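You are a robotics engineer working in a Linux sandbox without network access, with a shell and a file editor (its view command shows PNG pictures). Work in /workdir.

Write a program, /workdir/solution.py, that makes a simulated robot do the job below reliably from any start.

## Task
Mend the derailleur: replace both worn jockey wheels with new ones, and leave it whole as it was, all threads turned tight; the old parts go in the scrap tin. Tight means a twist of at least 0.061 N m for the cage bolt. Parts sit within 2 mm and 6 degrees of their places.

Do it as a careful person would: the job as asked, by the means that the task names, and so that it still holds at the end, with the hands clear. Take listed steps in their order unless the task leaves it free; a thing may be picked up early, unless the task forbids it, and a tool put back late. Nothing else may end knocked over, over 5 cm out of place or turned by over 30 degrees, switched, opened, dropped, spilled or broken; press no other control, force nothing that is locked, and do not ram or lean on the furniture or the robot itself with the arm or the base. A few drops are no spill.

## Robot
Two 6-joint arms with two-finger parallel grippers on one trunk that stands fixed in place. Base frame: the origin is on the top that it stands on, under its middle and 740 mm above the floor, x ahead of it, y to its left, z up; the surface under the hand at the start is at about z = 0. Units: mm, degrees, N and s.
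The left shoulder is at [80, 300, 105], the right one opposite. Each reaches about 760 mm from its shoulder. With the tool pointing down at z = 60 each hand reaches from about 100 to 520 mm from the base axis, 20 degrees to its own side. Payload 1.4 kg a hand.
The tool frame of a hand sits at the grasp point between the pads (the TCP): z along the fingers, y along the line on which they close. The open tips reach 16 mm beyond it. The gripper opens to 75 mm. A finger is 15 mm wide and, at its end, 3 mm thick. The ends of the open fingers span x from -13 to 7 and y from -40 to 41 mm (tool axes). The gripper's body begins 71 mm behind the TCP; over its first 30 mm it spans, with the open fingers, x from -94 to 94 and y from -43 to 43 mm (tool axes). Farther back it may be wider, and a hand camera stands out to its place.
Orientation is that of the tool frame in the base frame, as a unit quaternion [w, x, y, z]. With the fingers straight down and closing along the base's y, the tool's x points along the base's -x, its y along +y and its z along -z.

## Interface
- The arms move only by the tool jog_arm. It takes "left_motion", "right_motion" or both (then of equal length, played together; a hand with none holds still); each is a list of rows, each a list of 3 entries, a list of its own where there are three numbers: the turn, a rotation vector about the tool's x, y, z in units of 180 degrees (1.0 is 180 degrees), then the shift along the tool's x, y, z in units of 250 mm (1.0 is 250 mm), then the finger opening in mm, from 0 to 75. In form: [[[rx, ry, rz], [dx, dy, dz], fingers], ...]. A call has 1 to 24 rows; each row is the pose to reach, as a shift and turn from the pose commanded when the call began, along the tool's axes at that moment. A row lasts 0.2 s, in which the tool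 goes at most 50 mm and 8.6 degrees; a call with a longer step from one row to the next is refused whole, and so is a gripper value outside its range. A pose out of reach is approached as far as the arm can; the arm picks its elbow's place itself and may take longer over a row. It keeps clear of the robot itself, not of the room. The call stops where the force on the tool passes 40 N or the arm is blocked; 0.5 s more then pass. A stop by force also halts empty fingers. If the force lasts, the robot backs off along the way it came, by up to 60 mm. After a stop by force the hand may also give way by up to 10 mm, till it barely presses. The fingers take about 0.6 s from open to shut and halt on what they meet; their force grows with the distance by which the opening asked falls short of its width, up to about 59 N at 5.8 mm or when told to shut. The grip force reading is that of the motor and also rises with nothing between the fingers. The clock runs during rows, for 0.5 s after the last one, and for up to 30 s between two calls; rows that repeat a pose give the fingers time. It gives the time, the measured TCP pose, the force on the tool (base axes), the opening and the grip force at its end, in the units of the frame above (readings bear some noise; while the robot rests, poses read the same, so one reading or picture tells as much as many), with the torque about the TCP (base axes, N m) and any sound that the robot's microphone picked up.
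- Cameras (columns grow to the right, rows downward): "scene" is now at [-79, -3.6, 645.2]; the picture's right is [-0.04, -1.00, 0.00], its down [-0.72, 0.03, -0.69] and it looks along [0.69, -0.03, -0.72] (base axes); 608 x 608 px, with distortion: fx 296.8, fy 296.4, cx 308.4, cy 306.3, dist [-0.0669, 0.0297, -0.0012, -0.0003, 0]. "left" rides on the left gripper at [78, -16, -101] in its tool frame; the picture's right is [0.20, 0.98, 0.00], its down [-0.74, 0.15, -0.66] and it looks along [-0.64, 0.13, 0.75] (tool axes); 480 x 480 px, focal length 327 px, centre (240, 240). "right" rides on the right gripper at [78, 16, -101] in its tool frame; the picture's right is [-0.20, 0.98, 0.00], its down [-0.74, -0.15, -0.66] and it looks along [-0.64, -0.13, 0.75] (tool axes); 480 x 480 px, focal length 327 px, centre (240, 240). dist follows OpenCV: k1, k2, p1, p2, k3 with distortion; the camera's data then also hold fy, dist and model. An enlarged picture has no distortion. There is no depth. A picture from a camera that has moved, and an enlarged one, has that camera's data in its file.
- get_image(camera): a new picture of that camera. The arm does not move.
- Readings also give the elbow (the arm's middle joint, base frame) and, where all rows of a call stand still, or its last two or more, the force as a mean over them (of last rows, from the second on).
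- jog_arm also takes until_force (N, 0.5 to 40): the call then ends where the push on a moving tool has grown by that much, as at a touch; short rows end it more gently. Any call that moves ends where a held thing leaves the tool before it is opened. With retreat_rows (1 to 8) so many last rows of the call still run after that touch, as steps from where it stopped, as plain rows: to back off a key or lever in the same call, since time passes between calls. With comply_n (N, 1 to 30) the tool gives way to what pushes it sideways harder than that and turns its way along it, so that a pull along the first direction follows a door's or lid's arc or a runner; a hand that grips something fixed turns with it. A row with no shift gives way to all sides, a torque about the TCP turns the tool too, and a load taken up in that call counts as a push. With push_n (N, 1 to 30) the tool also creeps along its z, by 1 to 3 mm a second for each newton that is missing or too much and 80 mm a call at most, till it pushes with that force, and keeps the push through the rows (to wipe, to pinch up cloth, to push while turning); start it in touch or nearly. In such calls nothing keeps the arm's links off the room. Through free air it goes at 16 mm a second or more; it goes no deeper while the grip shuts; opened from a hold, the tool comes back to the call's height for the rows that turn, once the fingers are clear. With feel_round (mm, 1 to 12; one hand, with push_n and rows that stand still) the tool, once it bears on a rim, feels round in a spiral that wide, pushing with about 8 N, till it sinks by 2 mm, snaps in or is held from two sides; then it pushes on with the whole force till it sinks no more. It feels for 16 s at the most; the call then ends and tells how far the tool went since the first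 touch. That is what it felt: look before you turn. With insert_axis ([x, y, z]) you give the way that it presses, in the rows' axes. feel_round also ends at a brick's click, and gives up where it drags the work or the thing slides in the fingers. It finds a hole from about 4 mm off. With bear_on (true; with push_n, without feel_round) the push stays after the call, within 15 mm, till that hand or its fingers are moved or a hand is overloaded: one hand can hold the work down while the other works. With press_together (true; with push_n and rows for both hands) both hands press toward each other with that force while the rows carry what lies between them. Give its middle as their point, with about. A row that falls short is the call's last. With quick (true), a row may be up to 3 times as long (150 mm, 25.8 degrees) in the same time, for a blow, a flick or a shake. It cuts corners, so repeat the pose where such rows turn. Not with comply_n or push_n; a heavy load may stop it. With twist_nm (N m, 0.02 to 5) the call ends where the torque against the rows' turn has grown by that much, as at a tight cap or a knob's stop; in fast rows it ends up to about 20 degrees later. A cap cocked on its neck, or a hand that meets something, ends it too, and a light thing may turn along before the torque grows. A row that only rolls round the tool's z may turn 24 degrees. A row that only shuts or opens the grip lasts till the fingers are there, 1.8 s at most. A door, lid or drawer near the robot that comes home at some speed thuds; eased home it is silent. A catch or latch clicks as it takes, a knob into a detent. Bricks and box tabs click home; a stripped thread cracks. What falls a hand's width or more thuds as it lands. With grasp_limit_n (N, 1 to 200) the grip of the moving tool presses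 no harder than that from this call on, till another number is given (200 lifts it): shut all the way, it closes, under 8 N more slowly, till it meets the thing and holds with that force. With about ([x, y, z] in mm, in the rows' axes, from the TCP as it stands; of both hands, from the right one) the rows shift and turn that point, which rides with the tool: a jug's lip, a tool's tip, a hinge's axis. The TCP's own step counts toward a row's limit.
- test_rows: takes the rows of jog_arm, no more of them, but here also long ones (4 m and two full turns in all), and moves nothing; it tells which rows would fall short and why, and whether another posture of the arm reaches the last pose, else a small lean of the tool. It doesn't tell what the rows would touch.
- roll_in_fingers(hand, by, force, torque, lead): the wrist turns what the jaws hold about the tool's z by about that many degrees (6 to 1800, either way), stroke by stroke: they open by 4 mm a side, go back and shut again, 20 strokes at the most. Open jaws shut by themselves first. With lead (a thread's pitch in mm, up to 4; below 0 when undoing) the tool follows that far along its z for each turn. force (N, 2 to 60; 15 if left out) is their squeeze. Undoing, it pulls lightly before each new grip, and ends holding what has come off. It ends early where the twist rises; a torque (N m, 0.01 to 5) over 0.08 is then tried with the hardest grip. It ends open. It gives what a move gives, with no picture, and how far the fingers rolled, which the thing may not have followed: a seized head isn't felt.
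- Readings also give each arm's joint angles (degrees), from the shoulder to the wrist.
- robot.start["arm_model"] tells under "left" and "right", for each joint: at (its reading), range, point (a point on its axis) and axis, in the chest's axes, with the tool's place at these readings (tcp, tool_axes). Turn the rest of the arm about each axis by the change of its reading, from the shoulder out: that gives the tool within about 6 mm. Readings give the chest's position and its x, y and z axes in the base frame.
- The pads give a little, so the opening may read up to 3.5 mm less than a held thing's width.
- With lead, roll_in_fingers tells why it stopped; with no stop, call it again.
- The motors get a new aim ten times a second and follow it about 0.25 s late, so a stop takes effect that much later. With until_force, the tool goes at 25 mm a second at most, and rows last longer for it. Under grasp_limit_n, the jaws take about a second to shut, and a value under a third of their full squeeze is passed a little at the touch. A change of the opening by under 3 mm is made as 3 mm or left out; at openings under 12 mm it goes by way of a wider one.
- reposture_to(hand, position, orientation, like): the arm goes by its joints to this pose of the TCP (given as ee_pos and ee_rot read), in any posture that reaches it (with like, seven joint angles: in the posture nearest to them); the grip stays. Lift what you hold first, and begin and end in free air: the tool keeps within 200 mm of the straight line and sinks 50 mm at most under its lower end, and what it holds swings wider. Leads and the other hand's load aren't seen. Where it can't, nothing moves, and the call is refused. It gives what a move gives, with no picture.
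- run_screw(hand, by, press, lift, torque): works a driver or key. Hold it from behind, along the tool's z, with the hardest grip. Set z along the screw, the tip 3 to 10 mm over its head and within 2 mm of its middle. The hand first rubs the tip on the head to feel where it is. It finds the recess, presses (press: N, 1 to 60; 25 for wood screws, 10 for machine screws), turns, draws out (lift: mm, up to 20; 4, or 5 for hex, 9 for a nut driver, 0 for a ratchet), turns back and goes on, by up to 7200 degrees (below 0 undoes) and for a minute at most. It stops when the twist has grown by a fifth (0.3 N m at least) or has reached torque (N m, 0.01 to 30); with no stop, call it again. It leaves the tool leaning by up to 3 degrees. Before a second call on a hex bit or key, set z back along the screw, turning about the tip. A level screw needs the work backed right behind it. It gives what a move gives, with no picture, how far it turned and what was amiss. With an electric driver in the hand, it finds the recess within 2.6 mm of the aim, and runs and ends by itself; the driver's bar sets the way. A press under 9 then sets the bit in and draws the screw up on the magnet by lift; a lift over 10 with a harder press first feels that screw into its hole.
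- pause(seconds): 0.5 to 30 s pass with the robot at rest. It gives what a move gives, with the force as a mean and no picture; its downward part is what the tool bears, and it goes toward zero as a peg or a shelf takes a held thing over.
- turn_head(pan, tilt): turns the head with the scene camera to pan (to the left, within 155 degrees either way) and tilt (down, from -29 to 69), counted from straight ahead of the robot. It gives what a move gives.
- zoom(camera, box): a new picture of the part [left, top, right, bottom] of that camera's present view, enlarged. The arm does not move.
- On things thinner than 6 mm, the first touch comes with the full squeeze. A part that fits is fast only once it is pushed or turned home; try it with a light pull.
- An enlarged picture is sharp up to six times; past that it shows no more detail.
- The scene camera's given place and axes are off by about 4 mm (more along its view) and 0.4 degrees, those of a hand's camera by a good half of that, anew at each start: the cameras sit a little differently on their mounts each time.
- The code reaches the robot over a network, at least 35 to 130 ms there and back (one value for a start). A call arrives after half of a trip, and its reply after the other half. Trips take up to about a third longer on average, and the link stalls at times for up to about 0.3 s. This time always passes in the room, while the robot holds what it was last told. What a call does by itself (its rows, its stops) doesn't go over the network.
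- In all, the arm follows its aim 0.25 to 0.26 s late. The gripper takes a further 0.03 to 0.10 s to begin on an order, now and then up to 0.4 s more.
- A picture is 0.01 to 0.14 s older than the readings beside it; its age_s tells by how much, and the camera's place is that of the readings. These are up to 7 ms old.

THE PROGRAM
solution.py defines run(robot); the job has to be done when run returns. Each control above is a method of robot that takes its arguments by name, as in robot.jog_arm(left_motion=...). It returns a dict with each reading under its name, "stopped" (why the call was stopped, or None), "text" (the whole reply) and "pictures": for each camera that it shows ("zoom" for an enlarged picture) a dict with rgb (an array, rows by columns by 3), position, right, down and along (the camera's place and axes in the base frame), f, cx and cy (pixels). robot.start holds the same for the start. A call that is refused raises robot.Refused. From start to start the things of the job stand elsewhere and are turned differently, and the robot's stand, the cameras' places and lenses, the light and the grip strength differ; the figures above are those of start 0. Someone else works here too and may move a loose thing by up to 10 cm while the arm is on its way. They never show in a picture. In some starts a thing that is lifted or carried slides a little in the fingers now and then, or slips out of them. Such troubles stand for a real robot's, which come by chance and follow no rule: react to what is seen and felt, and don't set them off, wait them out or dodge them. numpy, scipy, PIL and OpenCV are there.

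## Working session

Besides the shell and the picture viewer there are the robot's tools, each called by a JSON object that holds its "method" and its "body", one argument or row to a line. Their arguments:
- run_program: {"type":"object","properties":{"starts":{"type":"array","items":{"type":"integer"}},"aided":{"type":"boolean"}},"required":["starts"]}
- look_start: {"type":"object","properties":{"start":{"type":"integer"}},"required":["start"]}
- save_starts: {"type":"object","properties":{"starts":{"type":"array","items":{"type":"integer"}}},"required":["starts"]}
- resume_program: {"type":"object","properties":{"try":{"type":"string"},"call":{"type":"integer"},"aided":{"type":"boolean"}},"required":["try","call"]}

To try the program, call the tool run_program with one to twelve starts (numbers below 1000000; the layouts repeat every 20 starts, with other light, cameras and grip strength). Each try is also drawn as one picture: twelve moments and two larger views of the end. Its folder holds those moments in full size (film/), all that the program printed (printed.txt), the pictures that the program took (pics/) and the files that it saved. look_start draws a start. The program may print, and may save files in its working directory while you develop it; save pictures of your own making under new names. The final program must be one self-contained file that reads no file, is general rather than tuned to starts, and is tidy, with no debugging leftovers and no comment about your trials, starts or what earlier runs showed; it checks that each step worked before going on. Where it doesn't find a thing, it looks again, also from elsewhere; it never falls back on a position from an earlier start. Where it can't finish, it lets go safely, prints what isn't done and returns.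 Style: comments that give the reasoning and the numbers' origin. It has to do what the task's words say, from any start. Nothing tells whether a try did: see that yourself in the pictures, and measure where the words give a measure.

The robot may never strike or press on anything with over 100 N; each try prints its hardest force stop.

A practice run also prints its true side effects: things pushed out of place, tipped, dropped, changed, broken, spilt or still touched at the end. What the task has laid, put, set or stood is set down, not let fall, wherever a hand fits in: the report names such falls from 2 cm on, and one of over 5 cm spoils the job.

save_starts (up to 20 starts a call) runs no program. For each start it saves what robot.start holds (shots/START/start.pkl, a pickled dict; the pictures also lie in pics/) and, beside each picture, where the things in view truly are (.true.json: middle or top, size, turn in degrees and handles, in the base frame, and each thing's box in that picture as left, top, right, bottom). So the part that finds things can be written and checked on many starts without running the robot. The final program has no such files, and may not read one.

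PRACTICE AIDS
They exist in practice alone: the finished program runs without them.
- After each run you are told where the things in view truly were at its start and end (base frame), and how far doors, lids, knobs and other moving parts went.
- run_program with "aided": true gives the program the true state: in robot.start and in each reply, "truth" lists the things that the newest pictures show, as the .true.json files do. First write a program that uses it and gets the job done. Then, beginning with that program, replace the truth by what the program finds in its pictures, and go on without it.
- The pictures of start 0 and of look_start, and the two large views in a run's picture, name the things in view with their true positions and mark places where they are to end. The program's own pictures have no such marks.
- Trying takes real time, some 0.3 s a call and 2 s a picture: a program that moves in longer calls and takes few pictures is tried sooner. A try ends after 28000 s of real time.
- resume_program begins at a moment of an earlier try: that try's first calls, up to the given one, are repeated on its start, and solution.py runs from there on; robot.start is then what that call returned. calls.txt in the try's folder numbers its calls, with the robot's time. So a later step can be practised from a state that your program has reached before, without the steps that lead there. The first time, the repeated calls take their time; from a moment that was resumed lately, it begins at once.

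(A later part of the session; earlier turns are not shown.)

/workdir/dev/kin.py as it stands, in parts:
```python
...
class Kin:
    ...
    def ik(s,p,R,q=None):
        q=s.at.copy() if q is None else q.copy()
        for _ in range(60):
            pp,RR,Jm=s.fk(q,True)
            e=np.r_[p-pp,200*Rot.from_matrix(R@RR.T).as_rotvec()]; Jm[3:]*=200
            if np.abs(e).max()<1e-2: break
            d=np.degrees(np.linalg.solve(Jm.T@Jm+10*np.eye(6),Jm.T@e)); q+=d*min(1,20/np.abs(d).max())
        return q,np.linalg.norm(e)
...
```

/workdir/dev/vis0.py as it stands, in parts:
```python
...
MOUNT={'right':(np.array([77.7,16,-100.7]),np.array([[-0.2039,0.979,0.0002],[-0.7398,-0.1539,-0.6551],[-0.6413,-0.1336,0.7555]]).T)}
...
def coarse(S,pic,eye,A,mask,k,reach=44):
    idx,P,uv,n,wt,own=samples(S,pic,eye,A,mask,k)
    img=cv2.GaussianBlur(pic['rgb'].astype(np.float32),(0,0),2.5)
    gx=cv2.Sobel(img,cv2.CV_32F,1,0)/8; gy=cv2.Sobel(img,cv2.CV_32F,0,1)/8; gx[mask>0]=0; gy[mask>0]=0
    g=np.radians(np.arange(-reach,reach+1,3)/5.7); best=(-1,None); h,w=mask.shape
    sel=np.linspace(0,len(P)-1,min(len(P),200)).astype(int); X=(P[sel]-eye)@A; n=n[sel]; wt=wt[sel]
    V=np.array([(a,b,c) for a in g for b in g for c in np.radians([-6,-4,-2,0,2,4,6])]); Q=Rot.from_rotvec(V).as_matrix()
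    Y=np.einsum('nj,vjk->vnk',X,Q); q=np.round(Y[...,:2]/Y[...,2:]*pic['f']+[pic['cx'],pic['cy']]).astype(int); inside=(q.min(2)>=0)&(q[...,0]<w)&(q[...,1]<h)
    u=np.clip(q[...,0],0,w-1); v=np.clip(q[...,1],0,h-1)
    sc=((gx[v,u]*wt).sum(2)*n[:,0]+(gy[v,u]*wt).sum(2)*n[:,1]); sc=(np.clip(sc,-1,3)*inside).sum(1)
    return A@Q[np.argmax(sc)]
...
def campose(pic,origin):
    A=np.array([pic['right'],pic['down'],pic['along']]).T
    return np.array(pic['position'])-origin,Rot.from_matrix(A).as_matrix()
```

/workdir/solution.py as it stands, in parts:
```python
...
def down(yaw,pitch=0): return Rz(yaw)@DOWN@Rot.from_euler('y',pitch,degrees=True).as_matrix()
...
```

```bash
cd /workdir/dev; cat > t4.py <<'EOF'
from vis0 import *
from kin import Kin
import pickle
from scipy.optimize import least_squares
np.set_printoptions(precision=2,suppress=True,linewidth=190,formatter={'float':lambda x:f'{x:6.2f}'})
D=pickle.load(open('t3.pkl','rb')); st=pickle.load(open('../shots/0/start.pkl','rb')); O=np.array([335,-55,0]); K=Kin(st,'right')
lines,pose=pickle.load(open('fing.pkl','rb')); C,M=MOUNT['right']; Ct,Mt=pose[0,'right']
prev=None; rows=[]
for i,(l,r,m) in enumerate(D):
    e,A=campose(l['pic'],O); R=A@M.T; p=e+O-R@C; q=K.ik(p,R,l['q'])[0]; qc=K.ik(l['cp'],l['cR'],l['q'])[0]
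    Rt=r['A']@Mt.T; pt=r['eye']+O-Rt@Ct; qt=K.ik(pt,Rt,q)[0]
    if prev is not None and (i<22 or i>40): print('dq',q-prev,'cmd-q',qc-q,'true-q',qt-q)
    prev=q
EOF
python3 t4.py; python3 -c "import matplotlib" 
```

```text
dq [ -0.00  -0.01  -0.02  -0.04  -0.00  -0.00] cmd-q [  0.29  -0.26   1.24  -1.42   1.25  -0.08] true-q [ -1.15   1.66  -0.85   2.07   0.15  -1.23]
dq [ -0.21   0.12  -0.38   0.23   0.01  -0.29] cmd-q [  0.38  -0.21   1.40  -1.60   1.24   0.09] true-q [ -0.96   1.63  -0.80   2.01   0.13  -1.25]
dq [ -0.13   0.11  -0.08   0.02   0.01  -0.22] cmd-q [  0.40  -0.16   1.26  -1.56   1.23   0.21] true-q [ -0.82   1.60  -0.81   2.04   0.14  -1.18]
dq [  0.01   0.20  -0.51   0.28  -0.00  -0.01] cmd-q [  0.29  -0.19   1.55  -1.77   1.23   0.10] true-q [ -0.84   1.63  -0.76   1.98   0.14  -1.19]
dq [ -0.18   0.19  -0.04  -0.03  -0.01  -0.20] cmd-q [  0.36  -0.21   1.37  -1.68   1.24   0.19] true-q [ -0.85   1.67  -0.87   2.07   0.13  -1.19]
dq [  0.05  -0.01   0.01  -0.01  -0.00   0.03] cmd-q [  0.42  -0.36   1.59  -1.73   1.24   0.27] true-q [ -0.90   1.68  -0.88   2.08   0.15  -1.21]
dq [  0.10  -0.04   0.05  -0.07   0.01   0.01] cmd-q [  0.43  -0.48   1.76  -1.71   1.24   0.38] true-q [ -1.00   1.73  -0.94   2.16   0.13  -1.22]
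dq [  0.03   0.01  -0.00   0.01   0.00   0.01] cmd-q [  0.51  -0.65   1.98  -1.78   1.24   0.47] true-q [ -1.02   1.74  -0.96   2.18   0.15  -1.22]
dq [  0.02   0.04   0.32   0.04  -0.01   0.01] cmd-q [  0.60  -0.85   1.87  -1.88   1.25   0.57] true-q [ -1.07   1.61  -0.73   2.02   0.12  -1.29]
dq [  0.14   0.02   0.12   0.01   0.00   0.12] cmd-q [  0.57  -1.03   1.97  -1.95   1.25   0.56] true-q [ -1.18   1.59  -0.67   2.01   0.12  -1.30]
dq [ -0.02   0.05   0.06   0.06   0.00  -0.00] cmd-q [  0.70  -1.24   2.13  -2.06   1.24   0.68] true-q [ -1.16   1.54  -0.61   1.95   0.12  -1.28]
dq [  0.08  -0.06   0.16  -0.04   0.00   0.05] cmd-q [  0.74  -1.33   2.18  -2.08   1.24   0.74] true-q [ -1.15   1.60  -0.68   2.00   0.14  -1.23]
dq [  0.09  -0.35   0.55  -0.28  -0.05   0.09] cmd-q [  0.76  -1.14   1.85  -1.85   1.29   0.77] true-q [ -1.15   1.79  -0.90   2.16   0.17  -1.26]
dq [ -0.02   0.00   0.05   0.00   0.04  -0.01] cmd-q [  0.67  -0.98   1.58  -1.80   1.25   0.67] true-q [ -1.13   1.71  -0.84   2.10   0.13  -1.26]
dq [ -0.00  -0.01  -0.00   0.08  -0.03   0.02] cmd-q [  0.56  -0.82   1.37  -1.82   1.28   0.53] true-q [ -1.11   1.71  -0.83   2.02   0.18  -1.28]
dq [ -0.04   0.01  -0.01  -0.08  -0.00  -0.01] cmd-q [  0.49  -0.67   1.16  -1.69   1.28   0.44] true-q [ -1.07   1.67  -0.79   2.04   0.17  -1.26]
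dq [ -0.18   0.01  -0.00  -0.03   0.04  -0.13] cmd-q [  0.55  -0.52   0.94  -1.61   1.24   0.46] true-q [ -0.90   1.67  -0.82   2.10   0.13  -1.18]
dq [ -0.00   0.00  -0.00   0.00   0.00   0.00] cmd-q [  0.44  -0.36   0.73  -1.56   1.24   0.34] true-q [ -0.90   1.67  -0.83   2.09   0.12  -1.20]
dq [  0.03   0.03  -0.30   0.02  -0.01  -0.01] cmd-q [  0.31  -0.23   0.80  -1.52   1.24   0.24] true-q [ -0.93   1.61  -0.78   2.04   0.13  -1.28]
dq [  0.08  -0.02  -0.02  -0.02  -0.00   0.01] cmd-q [  0.45  -0.53   1.26  -1.62   1.25   0.45] true-q [ -1.01   1.63  -0.76   2.05   0.15  -1.29]
dq [  0.00   0.01  -0.00   0.01   0.00   0.00] cmd-q [  0.57  -0.38   1.05  -1.57   1.25   0.56] true-q [ -1.00   1.64  -0.79   2.07   0.14  -1.27]
dq [  0.04   0.02  -0.18   0.21   0.03   0.01] cmd-q [  0.66  -0.42   0.89  -1.30   1.24   0.70] true-q [ -1.11   1.67  -0.82   2.01   0.13  -1.29]
dq [ -0.03   0.06  -0.39   0.22  -0.01  -0.01] cmd-q [  0.70  -0.49   1.06  -1.30   1.25   0.70] true-q [ -1.06   1.62  -0.78   1.99   0.15  -1.25]
dq [  0.03   0.01  -0.04   0.06   0.00  -0.00] cmd-q [  0.66  -0.51   0.89  -1.13   1.25   0.70] true-q [ -1.09   1.61  -0.76   1.98   0.15  -1.26]
dq [  0.01  -0.00   0.01  -0.04  -0.00   0.00] cmd-q [  0.65  -0.49   1.09  -1.31   1.25   0.70] true-q [ -1.10   1.60  -0.77   2.01   0.16  -1.25]
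dq [  0.01  -0.00   0.01  -0.04  -0.00   0.01] cmd-q [  0.63  -0.48   1.30  -1.50   1.25   0.69] true-q [ -1.10   1.63  -0.81   2.08   0.18  -1.24]
dq [  0.01   0.01  -0.00  -0.07  -0.00   0.01] cmd-q [  0.62  -0.48   1.52  -1.65   1.25   0.69] true-q [ -1.12   1.61  -0.79   2.10   0.17  -1.26]
dq [ -0.05  -0.02   0.07  -0.18   0.00  -0.01] cmd-q [  0.67  -0.46   1.65  -1.69   1.25   0.69] true-q [ -1.08   1.63  -0.79   2.13   0.16  -1.24]
dq [  0.03  -0.02   0.12  -0.14  -0.00   0.01] cmd-q [  0.64  -0.43   1.74  -1.77   1.25   0.68] true-q [ -1.12   1.63  -0.75   2.13   0.14  -1.31]
dq [ -0.03   0.00   0.03   0.03   0.00  -0.01] cmd-q [  0.67  -0.42   1.93  -2.03   1.25   0.69] true-q [ -1.08   1.66  -0.82   2.14   0.15  -1.27]
dq [ -0.03   0.04   0.19  -0.30   0.01   0.00] cmd-q [  0.70  -0.44   1.95  -1.95   1.24   0.69] true-q [ -1.07   1.62  -0.79   2.15   0.12  -1.30]
dq [ -0.01  -0.03   0.13  -0.19  -0.02  -0.02] cmd-q [  0.71  -0.39   2.02  -1.98   1.25   0.71] true-q [ -1.05   1.62  -0.79   2.12   0.14  -1.28]
dq [  0.07  -0.01   0.03  -0.00   0.00   0.03] cmd-q [  0.64  -0.39   1.79  -1.76   1.25   0.68] true-q [ -1.11   1.65  -0.83   2.14   0.16  -1.28]
dq [  0.00   0.00  -0.00   0.00  -0.00  -0.01] cmd-q [  0.64  -0.41   1.58  -1.54   1.26   0.69] true-q [ -1.12   1.65  -0.82   2.13   0.15  -1.28]
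dq [  0.02   0.00  -0.01   0.04   0.00  -0.00] cmd-q [  0.62  -0.43   1.38  -1.36   1.26   0.69] true-q [ -1.13   1.65  -0.81   2.09   0.15  -1.30]
dq [  0.01   0.00  -0.01   0.04  -0.00   0.00] cmd-q [  0.60  -0.44   1.18  -1.18   1.26   0.69] true-q [ -1.15   1.66  -0.83   2.07   0.15  -1.29]
dq [  0.02   0.03  -0.03   0.17   0.01   0.03] cmd-q [  0.58  -0.48   0.99  -1.12   1.25   0.66] true-q [ -1.16   1.61  -0.77   2.01   0.15  -1.32]
dq [ -0.11  -0.04   0.00   0.17   0.01  -0.07] cmd-q [  0.70  -0.46   0.78  -1.07   1.24   0.73] true-q [ -1.04   1.64  -0.77   1.98   0.14  -1.22]
dq [  0.07   0.01   0.00  -0.08  -0.00   0.02] cmd-q [  0.63  -0.44   1.20  -1.44   1.24   0.71] true-q [ -1.11   1.63  -0.77   2.05   0.14  -1.27]
dq [  2.13  -0.69   1.24  -0.17  -0.08 -17.46] cmd-q [  0.72  -1.18   1.86  -1.75   1.33   0.40] true-q [ -1.32   1.84  -0.89   2.26   0.11  -1.32]
dq [  1.77  -2.40   3.23  -0.72  -0.02 -18.26] cmd-q [  0.80  -1.07   1.63  -1.73   1.35   0.51] true-q [ -1.37   1.74  -0.65   2.10  -0.08  -1.38]
dq [  1.31  -2.89   3.49  -0.50  -0.03 -18.54] cmd-q [  0.76  -1.10   1.84  -2.00   1.37   0.32] true-q [ -1.52   1.99  -0.89   2.37  -0.11  -1.61]
dq [  0.40  -3.45   3.98  -0.68  -0.07 -19.59] cmd-q [  0.84  -0.92   1.80  -2.00   1.44   0.38] true-q [ -1.45   1.89  -0.61   2.12  -0.24  -1.50]
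dq [ -0.16   2.21  -3.34   0.36   0.07  19.03] cmd-q [  0.52   0.14   1.19  -1.69   1.37   0.88] true-q [ -1.20   1.87  -0.82   2.28  -0.08  -1.70]
dq [ -1.11   2.98  -3.51   0.59   0.08  18.89] cmd-q [  0.36   0.08   1.01  -1.50   1.30   0.72] true-q [ -1.08   1.85  -0.90   2.29   0.05  -1.51]
dq [ -1.85   2.36  -3.23   0.74   0.05  18.07] cmd-q [  0.36   0.01   1.24  -1.54   1.25   0.80] true-q [ -0.99   1.67  -0.82   2.19   0.07  -1.39]
dq [ -2.29   1.53  -1.85   0.52   0.02  17.72] cmd-q [  0.42  -0.10   1.19  -1.58   1.23   0.85] true-q [ -0.87   1.59  -0.77   2.01   0.21  -1.25]
dq [ -2.49   0.55  -0.56   0.23   0.13  17.46] cmd-q [  0.50  -0.25   1.21  -1.67   1.10   0.99] true-q [ -0.76   1.63  -0.91   2.10   0.17  -1.22]
dq [ -2.32  -0.14   0.52  -0.30   0.07  17.67] cmd-q [  0.44  -0.76   1.58  -1.60   1.03   0.94] true-q [ -0.77   1.77  -1.10   2.12   0.14  -1.27]
dq [ -2.02  -0.84   1.59  -0.17   0.12  17.86] cmd-q [  0.30  -1.57   2.18  -1.97   0.91   0.93] true-q [ -0.77   1.79  -1.22   2.22   0.06  -1.20]
dq [ -1.73  -2.91   3.65  -0.85   0.04  18.20] cmd-q [  0.30  -1.12   1.73  -1.86   0.87   0.99] true-q [ -0.86   1.74  -1.10   2.08   0.03  -1.28]
dq [  1.51   1.46  -2.32   0.31  -0.10 -17.39] cmd-q [  0.52  -0.12   0.85  -1.44   0.97   0.11] true-q [ -1.11   1.65  -1.08   2.09   0.07  -1.17]
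dq [  1.93   1.77  -2.65   0.67  -0.10 -17.87] cmd-q [  0.74  -0.24   1.31  -1.55   1.07   0.14] true-q [ -1.07   1.67  -1.05   2.07   0.16  -1.16]
dq [  2.40   0.59  -0.78   0.27  -0.01 -17.66] cmd-q [  0.73  -0.18   1.20  -1.59   1.08   0.18] true-q [ -1.10   1.69  -0.97   2.12   0.13  -1.13]
dq [  2.36  -0.05   0.03  -0.04  -0.06 -17.84] cmd-q [  0.77  -0.53   1.71  -1.70   1.14   0.43] true-q [ -1.19   1.68  -0.86   2.16   0.13  -1.24]Traceback (most recent call last):
  File "<string>", line 1, in <module>
    import matplotlib
ModuleNotFoundError: No module named 'matplotlib'
```

```bash
cd /workdir/dev; cat > p1_geo.py <<'EOF'
import cv2
import numpy as np
from scipy.spatial.transform import Rotation

# ----------------------------------------------------------------------------------------------
# Geometry.  Lengths are in mm.  "Board frame": origin under the job board's middle, on the table
# top; x runs along the board's short side away from the robot, y to the left, z up.
# ----------------------------------------------------------------------------------------------


def vec(*values):
    return np.array(values, float)


def norm(v):
    return float(np.linalg.norm(v))


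def turn(rotvec):
    """Rotation matrix of a rotation vector in radians."""
    return cv2.Rodrigues(np.asarray(rotvec, float))[0]


def turn_of(matrix):
    """Rotation vector in radians of a rotation matrix."""
    return Rotation.from_matrix(matrix).as_rotvec()


def about_z(degrees):
    return turn(vec(0, 0, np.radians(degrees)))


def wrap(angle, period=360.0):
    return (angle + period / 2) % period - period / 2


def pointing_down(yaw):
    """Tool axes with the fingers straight down.  At yaw 0 the camera is on the robot's side."""
    return about_z(yaw) @ np.diag([-1.0, 1.0, -1.0])


class Pose:
    """A rigid transform: the place p and the axes R of one frame in another."""

    def __init__(self, p=(0, 0, 0), R=np.eye(3)):
        self.p, self.R = np.array(p, float), np.array(R, float)

    def __matmul__(self, other):
        return Pose(self.p + self.R @ other.p, self.R @ other.R)

    def __call__(self, points):
        return np.asarray(points, float) @ self.R.T + self.p

    def inverse(self):
        return Pose(-self.R.T @ self.p, self.R.T)

    def shifted(self, x=0.0, y=0.0, z=0.0):
        return Pose(self.p + vec(x, y, z), self.R)

    def stepped(self, step):
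        """Shifted by step[:3] and turned by step[3:] about its own place, in the outer axes."""
        return Pose(self.p + step[:3], turn(step[3:]) @ self.R)

    def step_to(self, other):
        return np.r_[other.p - self.p, turn_of(other.R @ self.R.T)]

    @property
    def yaw(self):
        """Heading of the y axis, which is the same for a part and for a tool pointing down."""
        return float(np.degrees(np.arctan2(-self.R[0, 1], self.R[1, 1])))

    @property
    def tilt(self):
        return float(np.degrees(np.arccos(min(1.0, abs(self.R[2, 2])))))


class Arm:
    """Kinematics of one arm from the robot's own description; angles in degrees."""

    JOINTS = [0, 1, 3, 4, 5, 6]  # entry 2 of the description has no axis and no range

    def __init__(self, start, side):
        model, chest = start["arm_model"][side], np.array(start["chest position"])
        self.at = np.array(model["at"])[self.JOINTS]
        self.range = np.array(model["range"])[self.JOINTS]
        self.points = np.array(model["point"])[self.JOINTS] + chest
        axes = np.array(model["axis"])[self.JOINTS]
        self.axes = axes / np.linalg.norm(axes, axis=1)[:, None]
        self.tool = Pose(model["tcp"] + chest, turn(turn_of(np.array(model["tool_axes"]).T)))

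    def forward(self, q):
        """The tool's pose, and its shift and turn for each radian of each joint."""
        R, shift, axes, points = np.eye(3), np.zeros(3), [], []
        for axis, point, angle in zip(self.axes, self.points, np.radians(q - self.at)):
            axes.append(R @ axis)
            points.append(R @ point + shift)
            R = R @ turn(axis * angle)
            shift = points[-1] - R @ point
        pose, axes = Pose(shift, R) @ self.tool, np.array(axes)
        return pose, np.vstack([np.cross(axes, pose.p - np.array(points)).T, axes.T])

    def inverse(self, goal, seed):
        """Joint angles for a pose, whatever their ranges; None beyond the arm's length."""
        q, weight = seed.copy(), vec(1, 1, 1, 200, 200, 200)  # 200 mm: the wrist's length
        for _ in range(40):
            pose, jacobian = self.forward(q)
            error, jacobian = pose.step_to(goal) * weight, jacobian * weight[:, None]
            if norm(error) < 0.01:
                return q
            step = np.degrees(np.linalg.solve(jacobian.T @ jacobian + 10 * np.eye(6), jacobian.T @ error))
            q += step * min(1.0, 25 / np.abs(step).max())
        return None

    def margin(self, q):
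        """Degrees left to the nearest end of a joint's range."""
        return float(np.minimum(q - self.range[:, 0], self.range[:, 1] - q).min())


# What a surface is made of.  VAGUE things hide others but their own outline is not trusted.
MAT, WOOD, DARK, STEEL, RED, VAGUE = range(6)


class Solid:
    """A convex prism along its frame's z, with points on its edges for the cameras to find."""

    def __init__(self, outline, z0, z1, stuff, spacing=None, circle=None, pose=Pose()):
        self.outline, self.z0, self.z1, self.stuff = np.array(outline, float), z0, z1, stuff
        self.spacing, self.circle, self.pose = spacing, circle, pose
        sides = np.roll(self.outline, -1, 0) - self.outline
        out = np.c_[sides[:, 1], -sides[:, 0]] / np.linalg.norm(sides, axis=1)[:, None]
        self.normals = np.vstack([np.c_[out, np.zeros(len(out))], [[0, 0, 1], [0, 0, -1]]]) @ pose.R.T
        self.offsets = np.r_[(out * self.outline).sum(1), z1, -z0] + self.normals @ pose.p

    def at(self, pose):
        return Solid(self.outline, self.z0, self.z1, self.stuff, self.spacing, self.circle, pose @ self.pose)

    def unmarked(self):
        return Solid(self.outline, self.z0, self.z1, self.stuff, pose=self.pose)

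    def edges(self, eye):
        """Points on the edges, and the edges' directions there."""
        points, ways = [np.zeros((0, 3))], [np.zeros((0, 3))]

        def line(a, b):
            count = int(norm(b - a) / self.spacing)
            points.append(a + np.outer((np.arange(count) + 0.8) / (count + 0.6), b - a))
            ways.append(np.tile((b - a) / norm(b - a), (count, 1)))

        if self.spacing and self.circle is None:
            for a, b in zip(self.outline, np.roll(self.outline, -1, 0)):
                line(np.r_[a, self.z0], np.r_[b, self.z0])
                line(np.r_[a, self.z1], np.r_[b, self.z1])
                line(np.r_[a, self.z0], np.r_[a, self.z1])
        elif self.spacing:
            middle, radius = vec(*self.circle[:2]), self.circle[2]
            out = ring(0, 0, 1, int(2 * np.pi * radius / self.spacing))
            for z in (self.z0, self.z1):
                points.append(np.c_[middle + radius * out, np.full(len(out), z)])
                ways.append(np.c_[-out[:, 1], out[:, 0], np.zeros(len(out))])
            # A cylinder's flanks are the two lines where the sight grazes it.
            sight = self.pose.inverse()(eye)[:2] - middle
            for sign in (-1, 1):
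                angle = np.arctan2(sight[1], sight[0]) + sign * np.arccos(min(1.0, radius / norm(sight)))
                foot = middle + radius * vec(np.cos(angle), np.sin(angle))
                line(np.r_[foot, self.z0], np.r_[foot, self.z1])
        return self.pose(np.vstack(points)), np.vstack(ways) @ self.pose.R.T

    def clearance(self, points):
        """About how far the nearest of the points is outside of the solid."""
        return float((points @ self.normals.T - self.offsets).max(1).min())


def ring(x, y, radius, count):
    angles = np.arange(count) * 2 * np.pi / count
    return np.c_[x + radius * np.cos(angles), y + radius * np.sin(angles)]


def box(x0, x1, y0, y1, z0, z1, stuff, spacing=None):
    return Solid([(x0, y0), (x1, y0), (x1, y1), (x0, y1)], z0, z1, stuff, spacing)


def cylinder(x, y, radius, z0, z1, stuff, spacing=None):
    # 20 sides, 0.6 % larger so that they straddle the circle.
    return Solid(ring(x, y, 1.006 * radius, 20), z0, z1, stuff, spacing, (x, y, radius))


def first_hit(solids, eye, rays):
    """For each ray: how far it goes, and what it meets.  Past the board lies the wooden table."""
    reach, stuff = np.full(len(rays), np.inf), np.full(len(rays), WOOD)
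    for solid in solids:
        slope = rays @ solid.normals.T
        slope[slope == 0] = 1e-12
        crossing = (solid.offsets - solid.normals @ eye) / slope
        enter = np.where(slope < 0, crossing, -np.inf).max(1)
        hit = (enter > 0) & (enter < reach) & (enter < np.where(slope > 0, crossing, np.inf).min(1))
        reach[hit], stuff[hit] = enter[hit], solid.stuff
    return reach, stuff


def placed(solids, pose):
    return [solid.at(pose) for solid in solids]

EOF
cat > p2_model.py <<'EOF'

# ----------------------------------------------------------------------------------------------
# The job board and the parts.
# ----------------------------------------------------------------------------------------------
MAT_Z = 9.0
FIXTURES = [
    box(-134.8, 134.8, -280, 280, MAT_Z - 0.01, MAT_Z, MAT, 9),
    box(-63.7, -16.3, -62.0, -18.3, MAT_Z, 42.4, WOOD, 3),   # block under the cage's end
    box(-53.1, -41.7, 50.1, 77.9, MAT_Z, 30.6, WOOD, 3),     # four cheeks round the derailleur
    box(-3.4, 43.7, 77.5, 91.3, MAT_Z, 30.6, WOOD, 3),
    box(-3.4, 43.7, 36.6, 50.2, MAT_Z, 30.6, WOOD, 3),
    box(81.0, 92.6, 37.8, 65.7, MAT_Z, 30.6, WOOD, 3),
    box(69.5, 100.8, -126.2, -94.5, MAT_Z, 48.6, WOOD, 3),   # the driver's stand
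    box(-101.8, -88.2, -140.8, -89.5, MAT_Z, 26.8, WOOD, 3),  # holder for the bolts
    box(-103.2, -65.0, -202.9, -195.8, MAT_Z, 20.8, WOOD, 3),  # two rails for the plate
    box(-103.2, -65.0, -234.7, -228.0, MAT_Z, 20.8, WOOD, 3),
    cylinder(90, 150, 8.8, MAT_Z, 21, WOOD, 3),              # four pegs for wheels
    cylinder(90, 215, 8.8, MAT_Z, 21, WOOD, 3),
    cylinder(-70, 145, 8.8, MAT_Z, 21, WOOD),
    cylinder(-70, 230, 8.8, MAT_Z, 21, WOOD),
]
DERAILLEUR = [
    cylinder(-26, 64, 14.7, MAT_Z, 44.4, DARK, 3),           # the cage's pivot
    box(-14, 48, 50.5, 77.4, MAT_Z, 37, DARK),               # the link and its steel cover
    box(-7.6, 43, 54.2, 73.8, 37, 37.7, STEEL, 3),
    box(42, 80, 37, 77, MAT_Z, 48, VAGUE),                   # hanger end and barrel adjuster
    box(46, 72, 70, 100, 18, 36, VAGUE),
    box(-53, -27, -49, 60, 41, 46, VAGUE),                   # inner cage plate
]
DRIVER = [box(76, 94, -150, -70, 114, 134, VAGUE), cylinder(85, -110, 6, 49, 114, VAGUE)]
POSTS = [vec(-40, -36), vec(-40, 36)]
PEGS = [vec(-70, 145), vec(-70, 230)]
PLATE_HOME = Pose((-40, 0, 56))
PLATE = [cylinder(0, y, 11.95, -0.5, 2, STEEL, 2.5) for y in (-36, 36)] + [box(-7.75, 7.75, -30, 30, -0.5, 2, STEEL, 2.5)] + [cylinder(0, y, 11.8, -4, -0.4, VAGUE) for y in (-36, 36)]
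BOLT = [cylinder(0, 0, 4.3, 1, 6, STEEL)]
WORN = [cylinder(0, 0, 25, -1.5, 1, VAGUE), cylinder(0, 0, 15, -1.5, 1.5, DARK), cylinder(0, 0, 10.5, 3.99, 4, STEEL, 2)]
NEW = [cylinder(0, 0, 25, -1.5, 1, VAGUE), cylinder(0, 0, 15, -1.5, 1.5, RED), cylinder(0, 0, 10.5, 3.99, 4, STEEL, 2)]
TIN = [box(-64, 64, -52, 52, 0, 27, VAGUE)]

# ----------------------------------------------------------------------------------------------
# The hand, in tool axes.
# ----------------------------------------------------------------------------------------------
TIP_Z = 15.0
# Straight stretches of one finger's outline, y counted outward from its pad: (from, to, points,
# the side on which the background lies).
FINGER_LINES = [((6.06, 3.41, 11), (5.95, 7.39, -11), 12, 1), ((6.07, 10.71, -20), (5.92, 21.72, -46), 14, 1),
                ((-9.96, 0, 10), (-46.69, 0, -40), 20, -1)]
FINGER_TIP = [(6, 0, 15), (6, 3, 15), (-7, 0, 15), (-7, 3, 15)]
FINGER_KNEE = [(6, 0, -15), (6, 8.5, -15), (-28, 0, -15), (-28, 8.5, -15)]
FINGER_ROOT = [(6, 0, -66), (6, 25, -52), (6, 28, -70), (-62, 0, -62), (-62, 25, -62)]
PALM = [(x, y, z) for x in (14, -90) for y in (-75, 75) for z in (-70, -100)]


def nominal_mount(side):
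    """A hand camera's pose in its tool frame, as the robot's data sheet gives it."""
    s = 1 if side == "right" else -1
    axes = np.array([(-0.2039 * s, 0.979, 0), (-0.7398, -0.1537 * s, -0.6551), (-0.6413, -0.1339 * s, 0.7555)])
    return Pose((77.7, 16 * s, -100.7), turn(turn_of(axes.T)))

EOF
cat > p3_vis.py <<'EOF'

# ----------------------------------------------------------------------------------------------
# Seeing: a model's edges are drawn into a picture, and its pose is bent till they lie on the
# picture's own edges.
# ----------------------------------------------------------------------------------------------
class View:
    """A picture without distortion, the camera's pose, and the part of it that fingers hide."""

    def __init__(self, picture, camera):
        self.rgb, self.camera = picture["rgb"], camera
        self.f, self.centre = picture["f"], vec(picture["cx"], picture["cy"]) - 0.5
        self.size = self.rgb.shape[0]
        self.hidden = np.zeros(self.rgb.shape[:2], bool)
        self._smooth = {}
        # The mat's red-to-green ratio takes the light's colour out of what follows.
        pixels = self.rgb[::4, ::4].reshape(-1, 3).astype(float)
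        ratio = pixels[:, 0] / (pixels[:, 1] + 1)
        green = (ratio > 0.45) & (ratio < 0.92) & (pixels[:, 1] > 35) & (pixels[:, 2] < 1.15 * pixels[:, 1])
        self.mat_ratio = float(np.median(ratio[green])) if green.sum() > 50 else 0.8

    def smooth(self, sigma):
        if sigma not in self._smooth:
            self._smooth[sigma] = cv2.GaussianBlur(self.rgb.astype(np.float32), (0, 0), sigma)
        return self._smooth[sigma]

    def project(self, points):
        local = self.camera.inverse()(points)
        return local[..., :2] / np.maximum(local[..., 2:], 1.0) * self.f + self.centre

    def depth(self, points):
        return (points - self.camera.p) @ self.camera.R[:, 2]

    def rays(self, pixels):
        pixels = np.atleast_2d(pixels)
        return np.c_[(pixels - self.centre) / self.f, np.ones(len(pixels))] @ self.camera.R.T

    def on_level(self, pixels, z):
        rays = self.rays(pixels)
        return self.camera.p + rays * (z - self.camera.p[2]) / rays[:, 2:]

    def shows(self, pixels):
        inside = (pixels.min(-1) > 3) & (pixels.max(-1) < self.size - 4)
        index = np.clip(pixels, 0, self.size - 1).astype(int)
        return inside & ~self.hidden[index[..., 1], index[..., 0]]

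    def sample(self, pixels, sigma):
        pixels = pixels.astype(np.float32)
        return cv2.remap(self.smooth(sigma), pixels[..., 0], pixels[..., 1], cv2.INTER_LINEAR,
                         borderMode=cv2.BORDER_REPLICATE)

    def hide_fingers(self, tool, opening):
        mask = np.zeros(self.hidden.shape, np.uint8)
        pieces = [(np.array(piece) + vec(0, opening / 2, 0)) * vec(1, sign, 1)
                  for piece in (FINGER_TIP + FINGER_KNEE, FINGER_KNEE + FINGER_ROOT) for sign in (1, -1)]
        for piece in pieces + [PALM]:
            corners = np.round(self.project(tool(piece))).astype(np.int32)
            cv2.fillConvexPoly(mask, cv2.convexHull(corners), 1)
        grow = 2 * int(self.f / 80) + 1  # 4 px in the plain picture: the blur's width
        self.hidden = cv2.dilate(mask, cv2.getStructuringElement(cv2.MORPH_ELLIPSE, (grow, grow))) > 0

    def contrast(self):
        """For each pair of stuffs, the mix of R, G and B that rises from the first to the second."""
        warm = 1.5 * vec(1, -self.mat_ratio, 0)  # zero on the mat, in light and in shadow alike
        table = np.zeros((6, 6, 3))
        for a, b, mix in [(MAT, WOOD, warm), (DARK, WOOD, warm), (DARK, MAT, vec(0, 1, 0)),
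                          (DARK, STEEL, vec(0.3, 0.4, 0.3)), (MAT, STEEL, vec(1, -0.4 * self.mat_ratio, 0)),
                          (RED, STEEL, vec(-0.6, 1, 0)), (MAT, RED, warm), (STEEL, WOOD, vec(1, 0, -1))]:
            table[a, b], table[b, a] = mix, -mix
        return table

    def across(self, points, ways):
        """Where edge points fall in the picture, and the directions across their edges."""
        pixels = self.project(points)
        along = self.project(points + 0.1 * ways) - pixels
        length = np.linalg.norm(along, axis=1) + 1e-9
        return pixels, np.c_[-along[:, 1], along[:, 0]] / length[:, None], length

    def expected_edges(self, solids, others=()):
        """The solids' edge points that should show as a border between two known stuffs."""
        found = [solid.edges(self.camera.p) for solid in solids]
        points, ways = np.vstack([f[0] for f in found]), np.vstack([f[1] for f in found])
        pixels, normals, length = self.across(points, ways)
        depth = self.depth(points)
        keep = (depth > 30) & self.shows(pixels) & (length * depth > 0.03 * self.f)  # not seen end on
        points, pixels, normals, depth = points[keep], pixels[keep], normals[keep], depth[keep]
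        gap = 2.5 * max(1.0, self.f / 500)  # both stuffs must reach this far, in px
        probes = np.vstack([pixels + step * normals for step in (0, -0.3, 0.3, -gap, gap)])
        reach, stuff = first_hit([*solids, *others], self.camera.p, self.rays(probes))
        reach, stuff = reach.reshape(5, -1), stuff.reshape(5, -1)
        mixes = self.contrast()[stuff[1], stuff[2]]
        keep = (reach[0] > depth - 1) & (stuff[1] == stuff[3]) & (stuff[2] == stuff[4]) & mixes.any(1)
        return points[keep], normals[keep], mixes[keep]

    def seek_edges(self, points, normals, mixes, reach):
        """Along each normal, the steepest rise within reach px: its place and its steepness."""
        pixels, steps = self.project(points), np.arange(-reach - 0.5, reach + 0.75, 0.5)
        lines = pixels[:, None] + steps[:, None] * normals[:, None]
        along = np.c_[normals[:, 1], -normals[:, 0]][:, None]
        colours = sum(self.sample(lines + side * along, 1.5 if reach > 5 else 0.9) for side in (-1.5, 0, 1.5)) / 3
        profile = (colours * mixes[:, None]).sum(2)
        rise, steps, rows = profile[:, 2:] - profile[:, :-2], steps[1:-1], np.arange(len(points))
        best = np.argmax(rise * (1 - 0.5 * (steps / reach) ** 2), 1)  # the nearer of two is favoured
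        for _ in range(3):
            best = np.clip(best, 1, len(steps) - 2)
            best += np.argmax([rise[rows, best + k] for k in (-1, 0, 1)], 0) - 1
        best = np.clip(best, 1, len(steps) - 2)
        a, b, c = (rise[rows, best + k] for k in (-1, 0, 1))
        offset = steps[best] + 0.5 * np.clip((a - c) / np.minimum(2 * (a - 2 * b + c), -1e-6), -1, 1)
        peak = (b >= a) & (b >= c) & (b > 1.2)  # grey levels a px; less than that is grain
        return pixels + offset[:, None] * normals, np.where(peak, b, 0.0)

    def slopes(self, points, normals, about):
        """Px that each point moves across its edge for a shift, and a turn about a place, of the model."""
        local = self.camera.inverse()(points)
        shift = np.c_[normals, -(normals * local[:, :2]).sum(1) / local[:, 2]] * self.f / local[:, 2:]
        shift = shift @ self.camera.R.T
        return np.c_[shift, np.cross(points - about, shift)]

    def support(self, points, normals, mixes, sigma):
        """For each of many placings of the same edge points, how well the picture bears it out."""
        pixels = self.project(points)
        rise = self.sample(pixels + sigma / 2 * normals, sigma) - self.sample(pixels - sigma / 2 * normals, sigma)
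        return (np.clip((rise * mixes).sum(-1) / 8, -0.3, 1) * self.shows(pixels)).sum(-1)


class Fit:
    """A fitted pose, the edge points that bore it out, and what they told (an inverse covariance)."""

    def __init__(self, pose, agreeing=0, expected=0, information=np.zeros((6, 6))):
        self.pose, self.agreeing, self.information = pose, agreeing, information
        self.share = agreeing / max(expected, 1)


def fit_edges(view, guess, spread, edges_at, reaches, moves_camera, start=None):
    """Robust Gauss-Newton fit of the camera's or a part's pose; spread is the guess's covariance."""
    pose, stiffness = start or guess, np.linalg.inv(spread)
    fit = Fit(pose)
    for reach in reaches:
        if moves_camera:
            view.camera = pose
        points, normals, mixes = edges_at(pose)
        if len(points) < 6:
            return Fit(pose)
        found, steepness = view.seek_edges(points, normals, mixes, reach)
        own = pose.inverse()(points)
        for round_ in range(5):
            if moves_camera:
                view.camera = pose
            else:
                points = pose(own)
            misses = ((found - view.project(points)) * normals).sum(1)
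            slopes = view.slopes(points, normals, pose.p) * (-1 if moves_camera else 1)
            weights = np.clip(steepness / 5, 0, 1) / (1 + (misses / max(reach / (2 + round_), 0.6)) ** 2) ** 2
            information = slopes.T @ (slopes * weights[:, None])
            pull = slopes.T @ (weights * misses) - stiffness @ guess.step_to(pose)
            pose = pose.stepped(np.linalg.solve(information + stiffness, pull))
        agree = (steepness > 0) & (np.abs(misses) < max(1.0, view.f / 600))
        fit = Fit(pose, int(agree.sum()), len(points), information)
        fit.pixels, fit.agree = view.project(points), agree  # DEV
    if moves_camera:
        view.camera = pose
    return fit


def spread_of(shift, degrees):
    """Covariance of a pose from the spreads of its shift and its turn (a number or one for each axis)."""
    return np.diag(np.r_[np.ones(3) * shift, np.ones(3) * np.radians(degrees)] ** 2)


def find_camera(view, solids, others, spread, lost):
    """The camera's pose over the board.  When lost, turns of up to 8 degrees are searched first."""
    guess = start = view.camera
    if lost:
        points, normals, mixes = view.expected_edges(solids, others)
        if len(points) < 20:
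            return Fit(guess)
        pick = np.linspace(0, len(points) - 1, min(len(points), 200)).astype(int)
        nod = np.arange(-8, 8.1, 0.6)
        turns = Rotation.from_rotvec([(a, b, c) for a in nod for b in nod for c in range(-6, 7, 2)], degrees=True)
        turns = turns.as_matrix()
        local = np.einsum("nj,vjk->vnk", guess.inverse()(points[pick]), turns)
        best = np.argmax(view.support(guess(local), normals[pick], mixes[pick], 3.0))
        start = Pose(guess.p, guess.R @ turns[best])
    reaches = (14, 10, 7, 4, 3) if lost else (9, 5, 3)
    return fit_edges(view, guess, spread, lambda pose: view.expected_edges(solids, others), reaches, True, start)


def find_mount(picture, side, opening):
    """A hand camera's true pose in its tool frame, from the outline of the open fingers."""
    guess, points, ways, outward = nominal_mount(side), [], [], []
    for sign in (1, -1):
        for a, b, count, background in FINGER_LINES:
            a, b = ((vec(*end) + vec(0, opening / 2, 0)) * vec(1, sign, 1) for end in (a, b))
            points += list(np.linspace(a, b, count))
            ways += [(b - a) / norm(b - a)] * count
            outward += [vec(0, sign * background, 0)] * count
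    view, points = View(picture, guess), np.array(points)
    pixels, normals, _ = view.across(points, np.array(ways))
    normals *= np.sign(((view.project(points + outward) - pixels) * normals).sum(1))[:, None]
    mixes = np.tile((0.5, 0.5, 0.0), (len(points), 1))  # the fingers are darker than all behind them
    # The mounts differ by about 2 mm and a quarter of a degree; four times that is searched.
    grid = np.arange(-8, 8.1, 1.0)
    shifts = np.array([(a, b, c) for a in grid for b in grid for c in grid])
    best = shifts[np.argmax(view.support(points - shifts[:, None], normals, mixes, 2.0))]
    return fit_edges(view, guess, spread_of(2.5, 0.25), lambda pose: (points, normals, mixes), (6, 4, 3), True,
                     guess.shifted(*best))

EOF
cat > p4_hand.py <<'EOF'

# ----------------------------------------------------------------------------------------------
# Moving.
# ----------------------------------------------------------------------------------------------
class Trouble(Exception):
    """A step that could not be done."""


def camera_of(picture):
    axes = np.array([picture["right"], picture["down"], picture["along"]]).T
    return Pose(picture["position"], turn(turn_of(axes)))


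class Hand:
    """One arm, steered by where its camera shows it to be rather than by where it reads."""

    # Degrees by which friction lets each joint trail its command, either way.
    FRICTION = vec(0.24, 0.45, 0.5, 0.42, 0.35, 0.33)

    def __init__(self, robot, side, bench):
        self.robot, self.side, self.bench = robot, side, bench
        self.arm = Arm(robot.start, side)
        self.mount = nominal_mount(side)
        self.q = self.arm.at.copy()
        self.read(robot.start)
        self.opening = 75.0
        # The commanded pose is never read out; it is followed by adding up the rows.  It begins
        # with the fingers straight down.  sag is command minus reading with no friction acting.
        self.command = Pose(self.reading.p, pointing_down(0))
        self.sag = self.command_q() - self.q
        self.heading = np.zeros(6)
        # Kalman state: true minus read joint angles (degrees), and the error of the board's place.
        self.state = np.zeros(8)
        self.spread = np.diag(vec(2, 2, 3, 4, 2, 3, 10, 10) ** 2)
        self.seen_at = None

    # -- where the hand is ----------------------------------------------------------------------
    def read(self, reply):
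        w, x, y, z = reply[self.side + "_ee_rot"]
        self.reading = Pose(reply[self.side + "_ee_pos"], Rotation.from_quat([x, y, z, w]).as_matrix())
        self.q = self.joints_at(self.reading, np.array(reply[self.side + "_joint angles"])[Arm.JOINTS])
        self.width = reply[self.side + "_width"]
        self.force = np.array(reply[self.side + "_contact_force"])
        self.reply = reply

    def joints_at(self, pose, seed):
        q = self.arm.inverse(pose, seed)
        return seed if q is None else q

    def command_q(self):
        return self.joints_at(self.command, self.q)

    def board(self):
        return self.bench.board.shifted(*self.state[6:])

    @property
    def pose(self):
        """The tool's true pose in the board frame."""
        return self.board().inverse() @ self.arm.forward(self.q + self.state[:6])[0]

    def joints_for(self, pose, seed=None):
        """The readings at which the tool truly has a pose; None where the arm is too short."""
        q = self.arm.inverse(self.board() @ pose, (self.q if seed is None else seed) + self.state[:6])
        return None if q is None else q - self.state[:6]

    def picture(self, box_=None):
        if box_ is None:
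            picture = self.robot.get_image(camera=self.side)["pictures"][self.side]
        else:
            picture = self.robot.zoom(camera=self.side, box=box_)["pictures"]["zoom"]
        # The arm creeps on after a call; the picture's data hold the newest reading.
        self.reading = camera_of(picture) @ nominal_mount(self.side).inverse()
        self.q = self.joints_at(self.reading, self.q)
        return picture

    def view_of(self, picture):
        view = View(picture, self.pose @ self.mount)
        view.hide_fingers(self.pose, self.width)
        return view

    def look(self):
        """Takes a picture, finds the hand's pose over the board in it and learns from that."""
        view = self.view_of(self.picture())
        # Play in the gears is about 0.1 degrees; the bending of the arm changes along the way.
        moved = np.abs(self.q - self.seen_at).max() if self.seen_at is not None else 0.0
        self.spread[:6, :6] += np.eye(6) * (0.1 + min(0.5, 0.01 * moved)) ** 2
        tool, jacobian = self.arm.forward(self.q + self.state[:6])
        jacobian[:3] += np.cross(jacobian[3:].T, tool.R @ self.mount.p).T
        to_board = np.kron(np.eye(2), self.board().R.T)
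        slopes = to_board @ np.c_[np.radians(jacobian), -np.eye(6)[:, :2]]
        guess, spread = view.camera, slopes @ self.spread @ slopes.T
        solids, others = self.bench.landmarks(self)
        for lost in ([True] if self.seen_at is None else [False, True]):
            view.camera = guess
            fit = find_camera(view, solids, others, spread * (4 if lost else 1), lost)
            if fit.agreeing >= 60 and fit.share > 0.6:
                self.state += self.spread @ slopes.T @ np.linalg.solve(spread, guess.step_to(fit.pose))
                self.spread = np.linalg.inv(np.linalg.inv(self.spread) + slopes.T @ fit.information @ slopes)
                self.seen_at = self.q.copy()
                note_look(self, view, fit, guess)  # DEV
                return view
        note_look(self, view, fit, guess)  # DEV
        return None

    # -- moving it ------------------------------------------------------------------------------
    def send(self, commands, openings, **options):
        """Plays commanded poses as rows; the reason for a stop, if there was one."""
        for first in range(0, len(commands), 24):
            batch, rows = commands[first:first + 24], []
            for command, opening in zip(batch, openings[first:]):
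                row = self.command.inverse() @ command
                rows.append([list(turn_of(row.R) / np.pi), list(row.p / 250), float(opening)])
            reply = self.robot.jog_arm(**{self.side + "_motion": rows}, **options)
            self.read(reply)
            self.command, self.opening = batch[-1], rows[-1][2]
            if reply["stopped"] or "out of reach" in reply["text"]:
                self.forget_command()
                return reply["stopped"] or "out of reach"
        return None

    def forget_command(self):
        """After a stop or a built-in move, the command is taken to lie where the arm rests."""
        self.command, self.heading = self.arm.forward(self.q + self.sag)[0], np.zeros(6)

    def follow(self, poses, opening=None, rest=0, **options):
        """Takes the tool through true poses, one to a row, each joint led by its friction."""
        opening = self.opening if opening is None else opening
        q, path, last = self.q, [], self.command
        lead, commands = self.command_q() - self.q, []
        for pose in poses:
            goal = self.joints_for(pose, q)
            if goal is None or self.arm.margin(goal + self.sag) < 0.7:
                raise Trouble("the %s hand cannot reach %s" % (self.side, np.round(pose.p)))
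            # A joint that has next to nothing to do keeps its command, so that it stays put.
            going = np.abs(goal - q) > 0.03
            self.heading = np.where(going, np.sign(goal - q), self.heading)
            lead = np.where(going, self.sag + self.FRICTION * self.heading, lead)
            q = np.where(going, goal, q)
            command = self.arm.forward(q + lead)[0]
            step = last.step_to(command)
            parts = int(max(norm(step[:3]) / 48, np.degrees(norm(step[3:])) / 8.4)) + 1
            commands += [last.stepped(step * (k + 1) / parts) for k in range(parts)]
            last = command
        commands += [last] * rest
        before = self.q
        stopped = self.send(commands, [opening] * len(commands), **options)
        self.slid = np.abs(self.q - before) > 0.1
        return stopped

    def line(self, goal, speed=150.0, start=None):
        """Poses on the straight way to a goal, at a speed in mm/s; a row lasts 0.2 s."""
        start = start or self.pose
        step = start.step_to(goal)
        count = int(max(norm(step[:3]) / (0.2 * speed), np.degrees(norm(step[3:])) / 7)) + 1
        return [start.stepped(step * (k + 1) / count) for k in range(count)]

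    def learn_sag(self, goal_q):
        """After a free move: joints that slid show their sag; those that stuck need more lead."""
        error = goal_q - self.q
        self.sag += np.clip(np.where(self.slid, 0.7, 0.5) * error, -0.6, 0.6)

    def move(self, goal, speed=150.0, opening=None, free=True, **options):
        stopped = self.follow(self.line(goal, speed), opening, rest=1, **options)
        if free and not stopped:
            self.learn_sag(self.joints_for(goal))
        return stopped

    def settle(self, goal, within=0.5, tries=8):
        """Nudges the hand till, by its readings, its fingertips are that near a goal."""
        for _ in range(tries):
            miss = norm(self.pose(vec(0, 0, TIP_Z)) - goal(vec(0, 0, TIP_Z)))
            note_settle(self, goal)  # DEV
            if miss < within:
                break
            self.move(goal)
        return miss

    def fingers(self, opening, **options):
        stopped = self.send([self.command] * 3, [opening] * 3, **options)
        return stopped

EOF
cat > devhooks.py <<'EOF'

# ---- development hooks ----
import pickle, time as _time
np.set_printoptions(precision=2, suppress=True, linewidth=200)
LOOKS = []
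VERBOSE = 1
def say(*a):
    with open('dev.txt', 'a') as f: print(*a, file=f)
def draw(view, fits, name):
    im = cv2.resize(view.rgb, None, fx=2, fy=2, interpolation=cv2.INTER_CUBIC)
    for fit in fits:
        if hasattr(fit, 'pixels'):
            for u, g in zip(fit.pixels, fit.agree):
                cv2.circle(im, tuple(int(v) for v in np.round((u * 2 + .5) * 16)), 22, (0, 255, 0) if g else (255, 0, 255), -1, cv2.LINE_AA, 4)
    cv2.imwrite(name, im[..., ::-1], [cv2.IMWRITE_JPEG_QUALITY, 90])
def note_look(hand, view, fit, guess):
    n = len(LOOKS); tip = hand.mount.inverse()(vec(0, 0, TIP_Z))
    LOOKS.append(dict(side=hand.side, rgb=view.rgb, f=view.f, centre=view.centre, p=view.camera.p, R=view.camera.R, mp=hand.mount.p, mR=hand.mount.R, width=hand.width, q=hand.q, t=hand.reply['time']))
    say('  look', n, hand.side, 't', hand.reply['time'], 'fit', fit.agreeing, round(fit.share, 2), 'tip', fit.pose(tip), 'surprise', fit.pose(tip) - guess(tip), 'yaw %.1f tilt %.1f' % (hand.pose.yaw, hand.pose.tilt), 'state', hand.state)
    draw(view, [fit], 'look%03d.jpg' % n)
def note_settle(hand, goal):
    if VERBOSE > 1: say('    settle', hand.pose(vec(0, 0, TIP_Z)) - goal(vec(0, 0, TIP_Z)), 'qerr', hand.joints_for(goal) - hand.q, 'sag', hand.sag)
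def show(hand, tag=''):
    r = hand.reply
    say(tag, hand.side, 't', r['time'], 'tip', hand.pose(vec(0, 0, TIP_Z)), 'yaw %.1f tilt %.1f' % (hand.pose.yaw, hand.pose.tilt), 'w', hand.width, 'grip', r[hand.side + '_gripper_force'], 'F', hand.force, 'T', r[hand.side + '_wrist_torque'], r['stopped'] or '', extra(r))
def extra(r):
    return ' | '.join(l for l in r['text'].split('\n') if not l.startswith(('left_', 'right_', 'time', 'chest', 'head', 'left joints', 'right joints')))
def truth(robot, *names, cam='scene', box=None):
    r = robot.get_image(camera=cam) if box is None else robot.zoom(camera=cam, box=box)
    for o in r.get('truth', []):
        if 'centre' in o and any(n in o['name'] for n in names): say('   truth', o['name'], o['centre'], o['yaw'], o['tilt'])
def save():
    pickle.dump(LOOKS, open('looks.pkl', 'wb'))
EOF
cat > e5.py <<'EOF'
class Bench:
    def __init__(self, robot):
        b = [o for o in robot.start['truth'] if 'job board' in o['name']][0]['centre']
        self.board = Pose((b[0] + 8, b[1] - 6, 0))
        self.things = {'plate': (PLATE, PLATE_HOME), 'tin': (TIN, Pose((45, -215, 9)))}
        for i in (0, 1):
            self.things['worn', i] = (WORN, Pose((*POSTS[i], 50))); self.things['new', i] = (NEW, Pose((*PEGS[i], 25))); self.things['bolt', i] = (BOLT, Pose((*POSTS[i], 57)))
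    def landmarks(self, hand):
        return FIXTURES + DERAILLEUR + [s for m, p in self.things.values() for s in placed(m, p)], DRIVER
def tip_at(x, y, z, yaw): return Pose((x, y, z + TIP_Z), pointing_down(yaw))
def zoom_at(H, point, half=40):
    v = H.view_of(dict(rgb=np.zeros((480,480,3),np.uint8), f=327.4, cx=240, cy=240)); u = v.project(np.array([point]))[0]
    u = np.clip(u, half, 480 - half)
    return H.picture([int(u[0] - half), int(u[1] - half), int(u[0] + half), int(u[1] + half)])
def start_hand(robot, bench, side):
    H = Hand(robot, side, bench)
    fit = find_mount(robot.start['pictures'][side], side, H.width); H.mount = fit.pose
    say('mount', fit.agreeing, fit.share, H.mount.p - nominal_mount(side).p)
    return H
EOF
cat > e5b.py <<'EOF'
def run(robot):
    global VERBOSE; VERBOSE = 2
    try:
        bench = Bench(robot); H = start_hand(robot, bench, 'right')
        H.move(Pose(bench.board.inverse()(vec(280, -290, 135)), pointing_down(0)))
        H.move(tip_at(-45, -50, 105, 45)); H.look()
        g = tip_at(-40, -36, 80, 40); H.move(g, opening=20); H.look(); H.settle(g); H.look()
        g = tip_at(-40, -36, 67, 40); H.move(g, 40); H.settle(g); H.look(); H.settle(g)
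        g = tip_at(-40, -36, 59, 40); H.move(g, 20); H.settle(g); H.look(); show(H)
        zoom_at(H, (-40, -36, 60))
        H.fingers(0); show(H, 'shut'); H.look(); zoom_at(H, (-40, -36, 60))
        H.fingers(17); show(H, 'open')
        for k in range(4):
            r = robot.roll_in_fingers(hand='right', by=-360, force=40, lead=-0.8); H.read(r); H.forget_command(); show(H, 'rolled')
            H.look(); zoom_at(H, (-40, -36, 60)); truth(robot, 'bolt', 'plate', cam='right')
    finally: save()
EOF
cat > build.sh <<'EOF'
#!/bin/bash
cd /workdir/dev; cat p1_geo.py p2_model.py p3_vis.py p4_hand.py devhooks.py "$@" > ../solution.py; python3 -m py_compile ../solution.py
EOF
chmod +x build.sh; ./build.sh e5.py e5b.py
```

```text
(no output)
```

{"method": "run_program", "body": {
  "starts": [0],
  "aided": true
}}

```text
start 0: the program ran to its end; ended at 236 s after 55 calls; force stops 0; side effects: mech plate is still touched; picture: runs/007_start0/film.png
truly, at the start (base frame, mm): red jockey wheel middle [265.0, 90.0, 25.0], turned -90.0 degrees; red jockey wheel middle [265.0, 175.0, 25.0], turned -90.0 degrees; silver cage plate middle [295.0, -55.0, 56.0], turned -90.0 degrees; worn jockey wheel middle [295.0, -19.0, 50.0], turned -90.0 degrees; worn jockey wheel middle [295.0, -91.0, 50.0], turned -90.0 degrees; scrap tin top [380.0, -270.0, 13.0], turned -90.0 degrees; scrap tin middle [380.0, -270.0, 22.0], turned -90.0 degrees; yellow hex driver middle [420.0, -165.0, 71.0], turned -90.0 degrees; derailleur job board middle [335.0, -55.0, 25.0], turned -90.0 degrees; long-cage derailleur middle [349.0, -30.0, 32.0], turned -90.0 degrees; derailleur leaflet middle [594.0, -30.0, 133.0], turned -91.0 degrees
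truly, at the end (base frame, mm): red jockey wheel middle [265.0, 90.0, 25.0], turned -90.0 degrees; red jockey wheel middle [265.0, 175.0, 25.0], turned -90.0 degrees; silver cage plate middle [294.0, -54.0, 56.0], turned -91.0 degrees; cage bolt middle [294.0, -18.0, 57.0], turned -90.0 degrees; cage bolt middle [294.0, -90.0, 57.0], turned 18.0 degrees; worn jockey wheel middle [295.0, -18.0, 50.0], turned -91.0 degrees; worn jockey wheel middle [294.0, -90.0, 50.0], turned -90.0 degrees; scrap tin top [380.0, -270.0, 13.0], turned -90.0 degrees; derailleur job board middle [335.0, -55.0, 25.0], turned -90.0 degrees; long-cage derailleur middle [348.0, -30.0, 32.0], turned -90.0 degrees; scrap tin middle [380.0, -270.0, 22.0], turned -90.0 degrees; derailleur leaflet middle [594.0, -30.0, 133.0], turned -91.0 degrees
```

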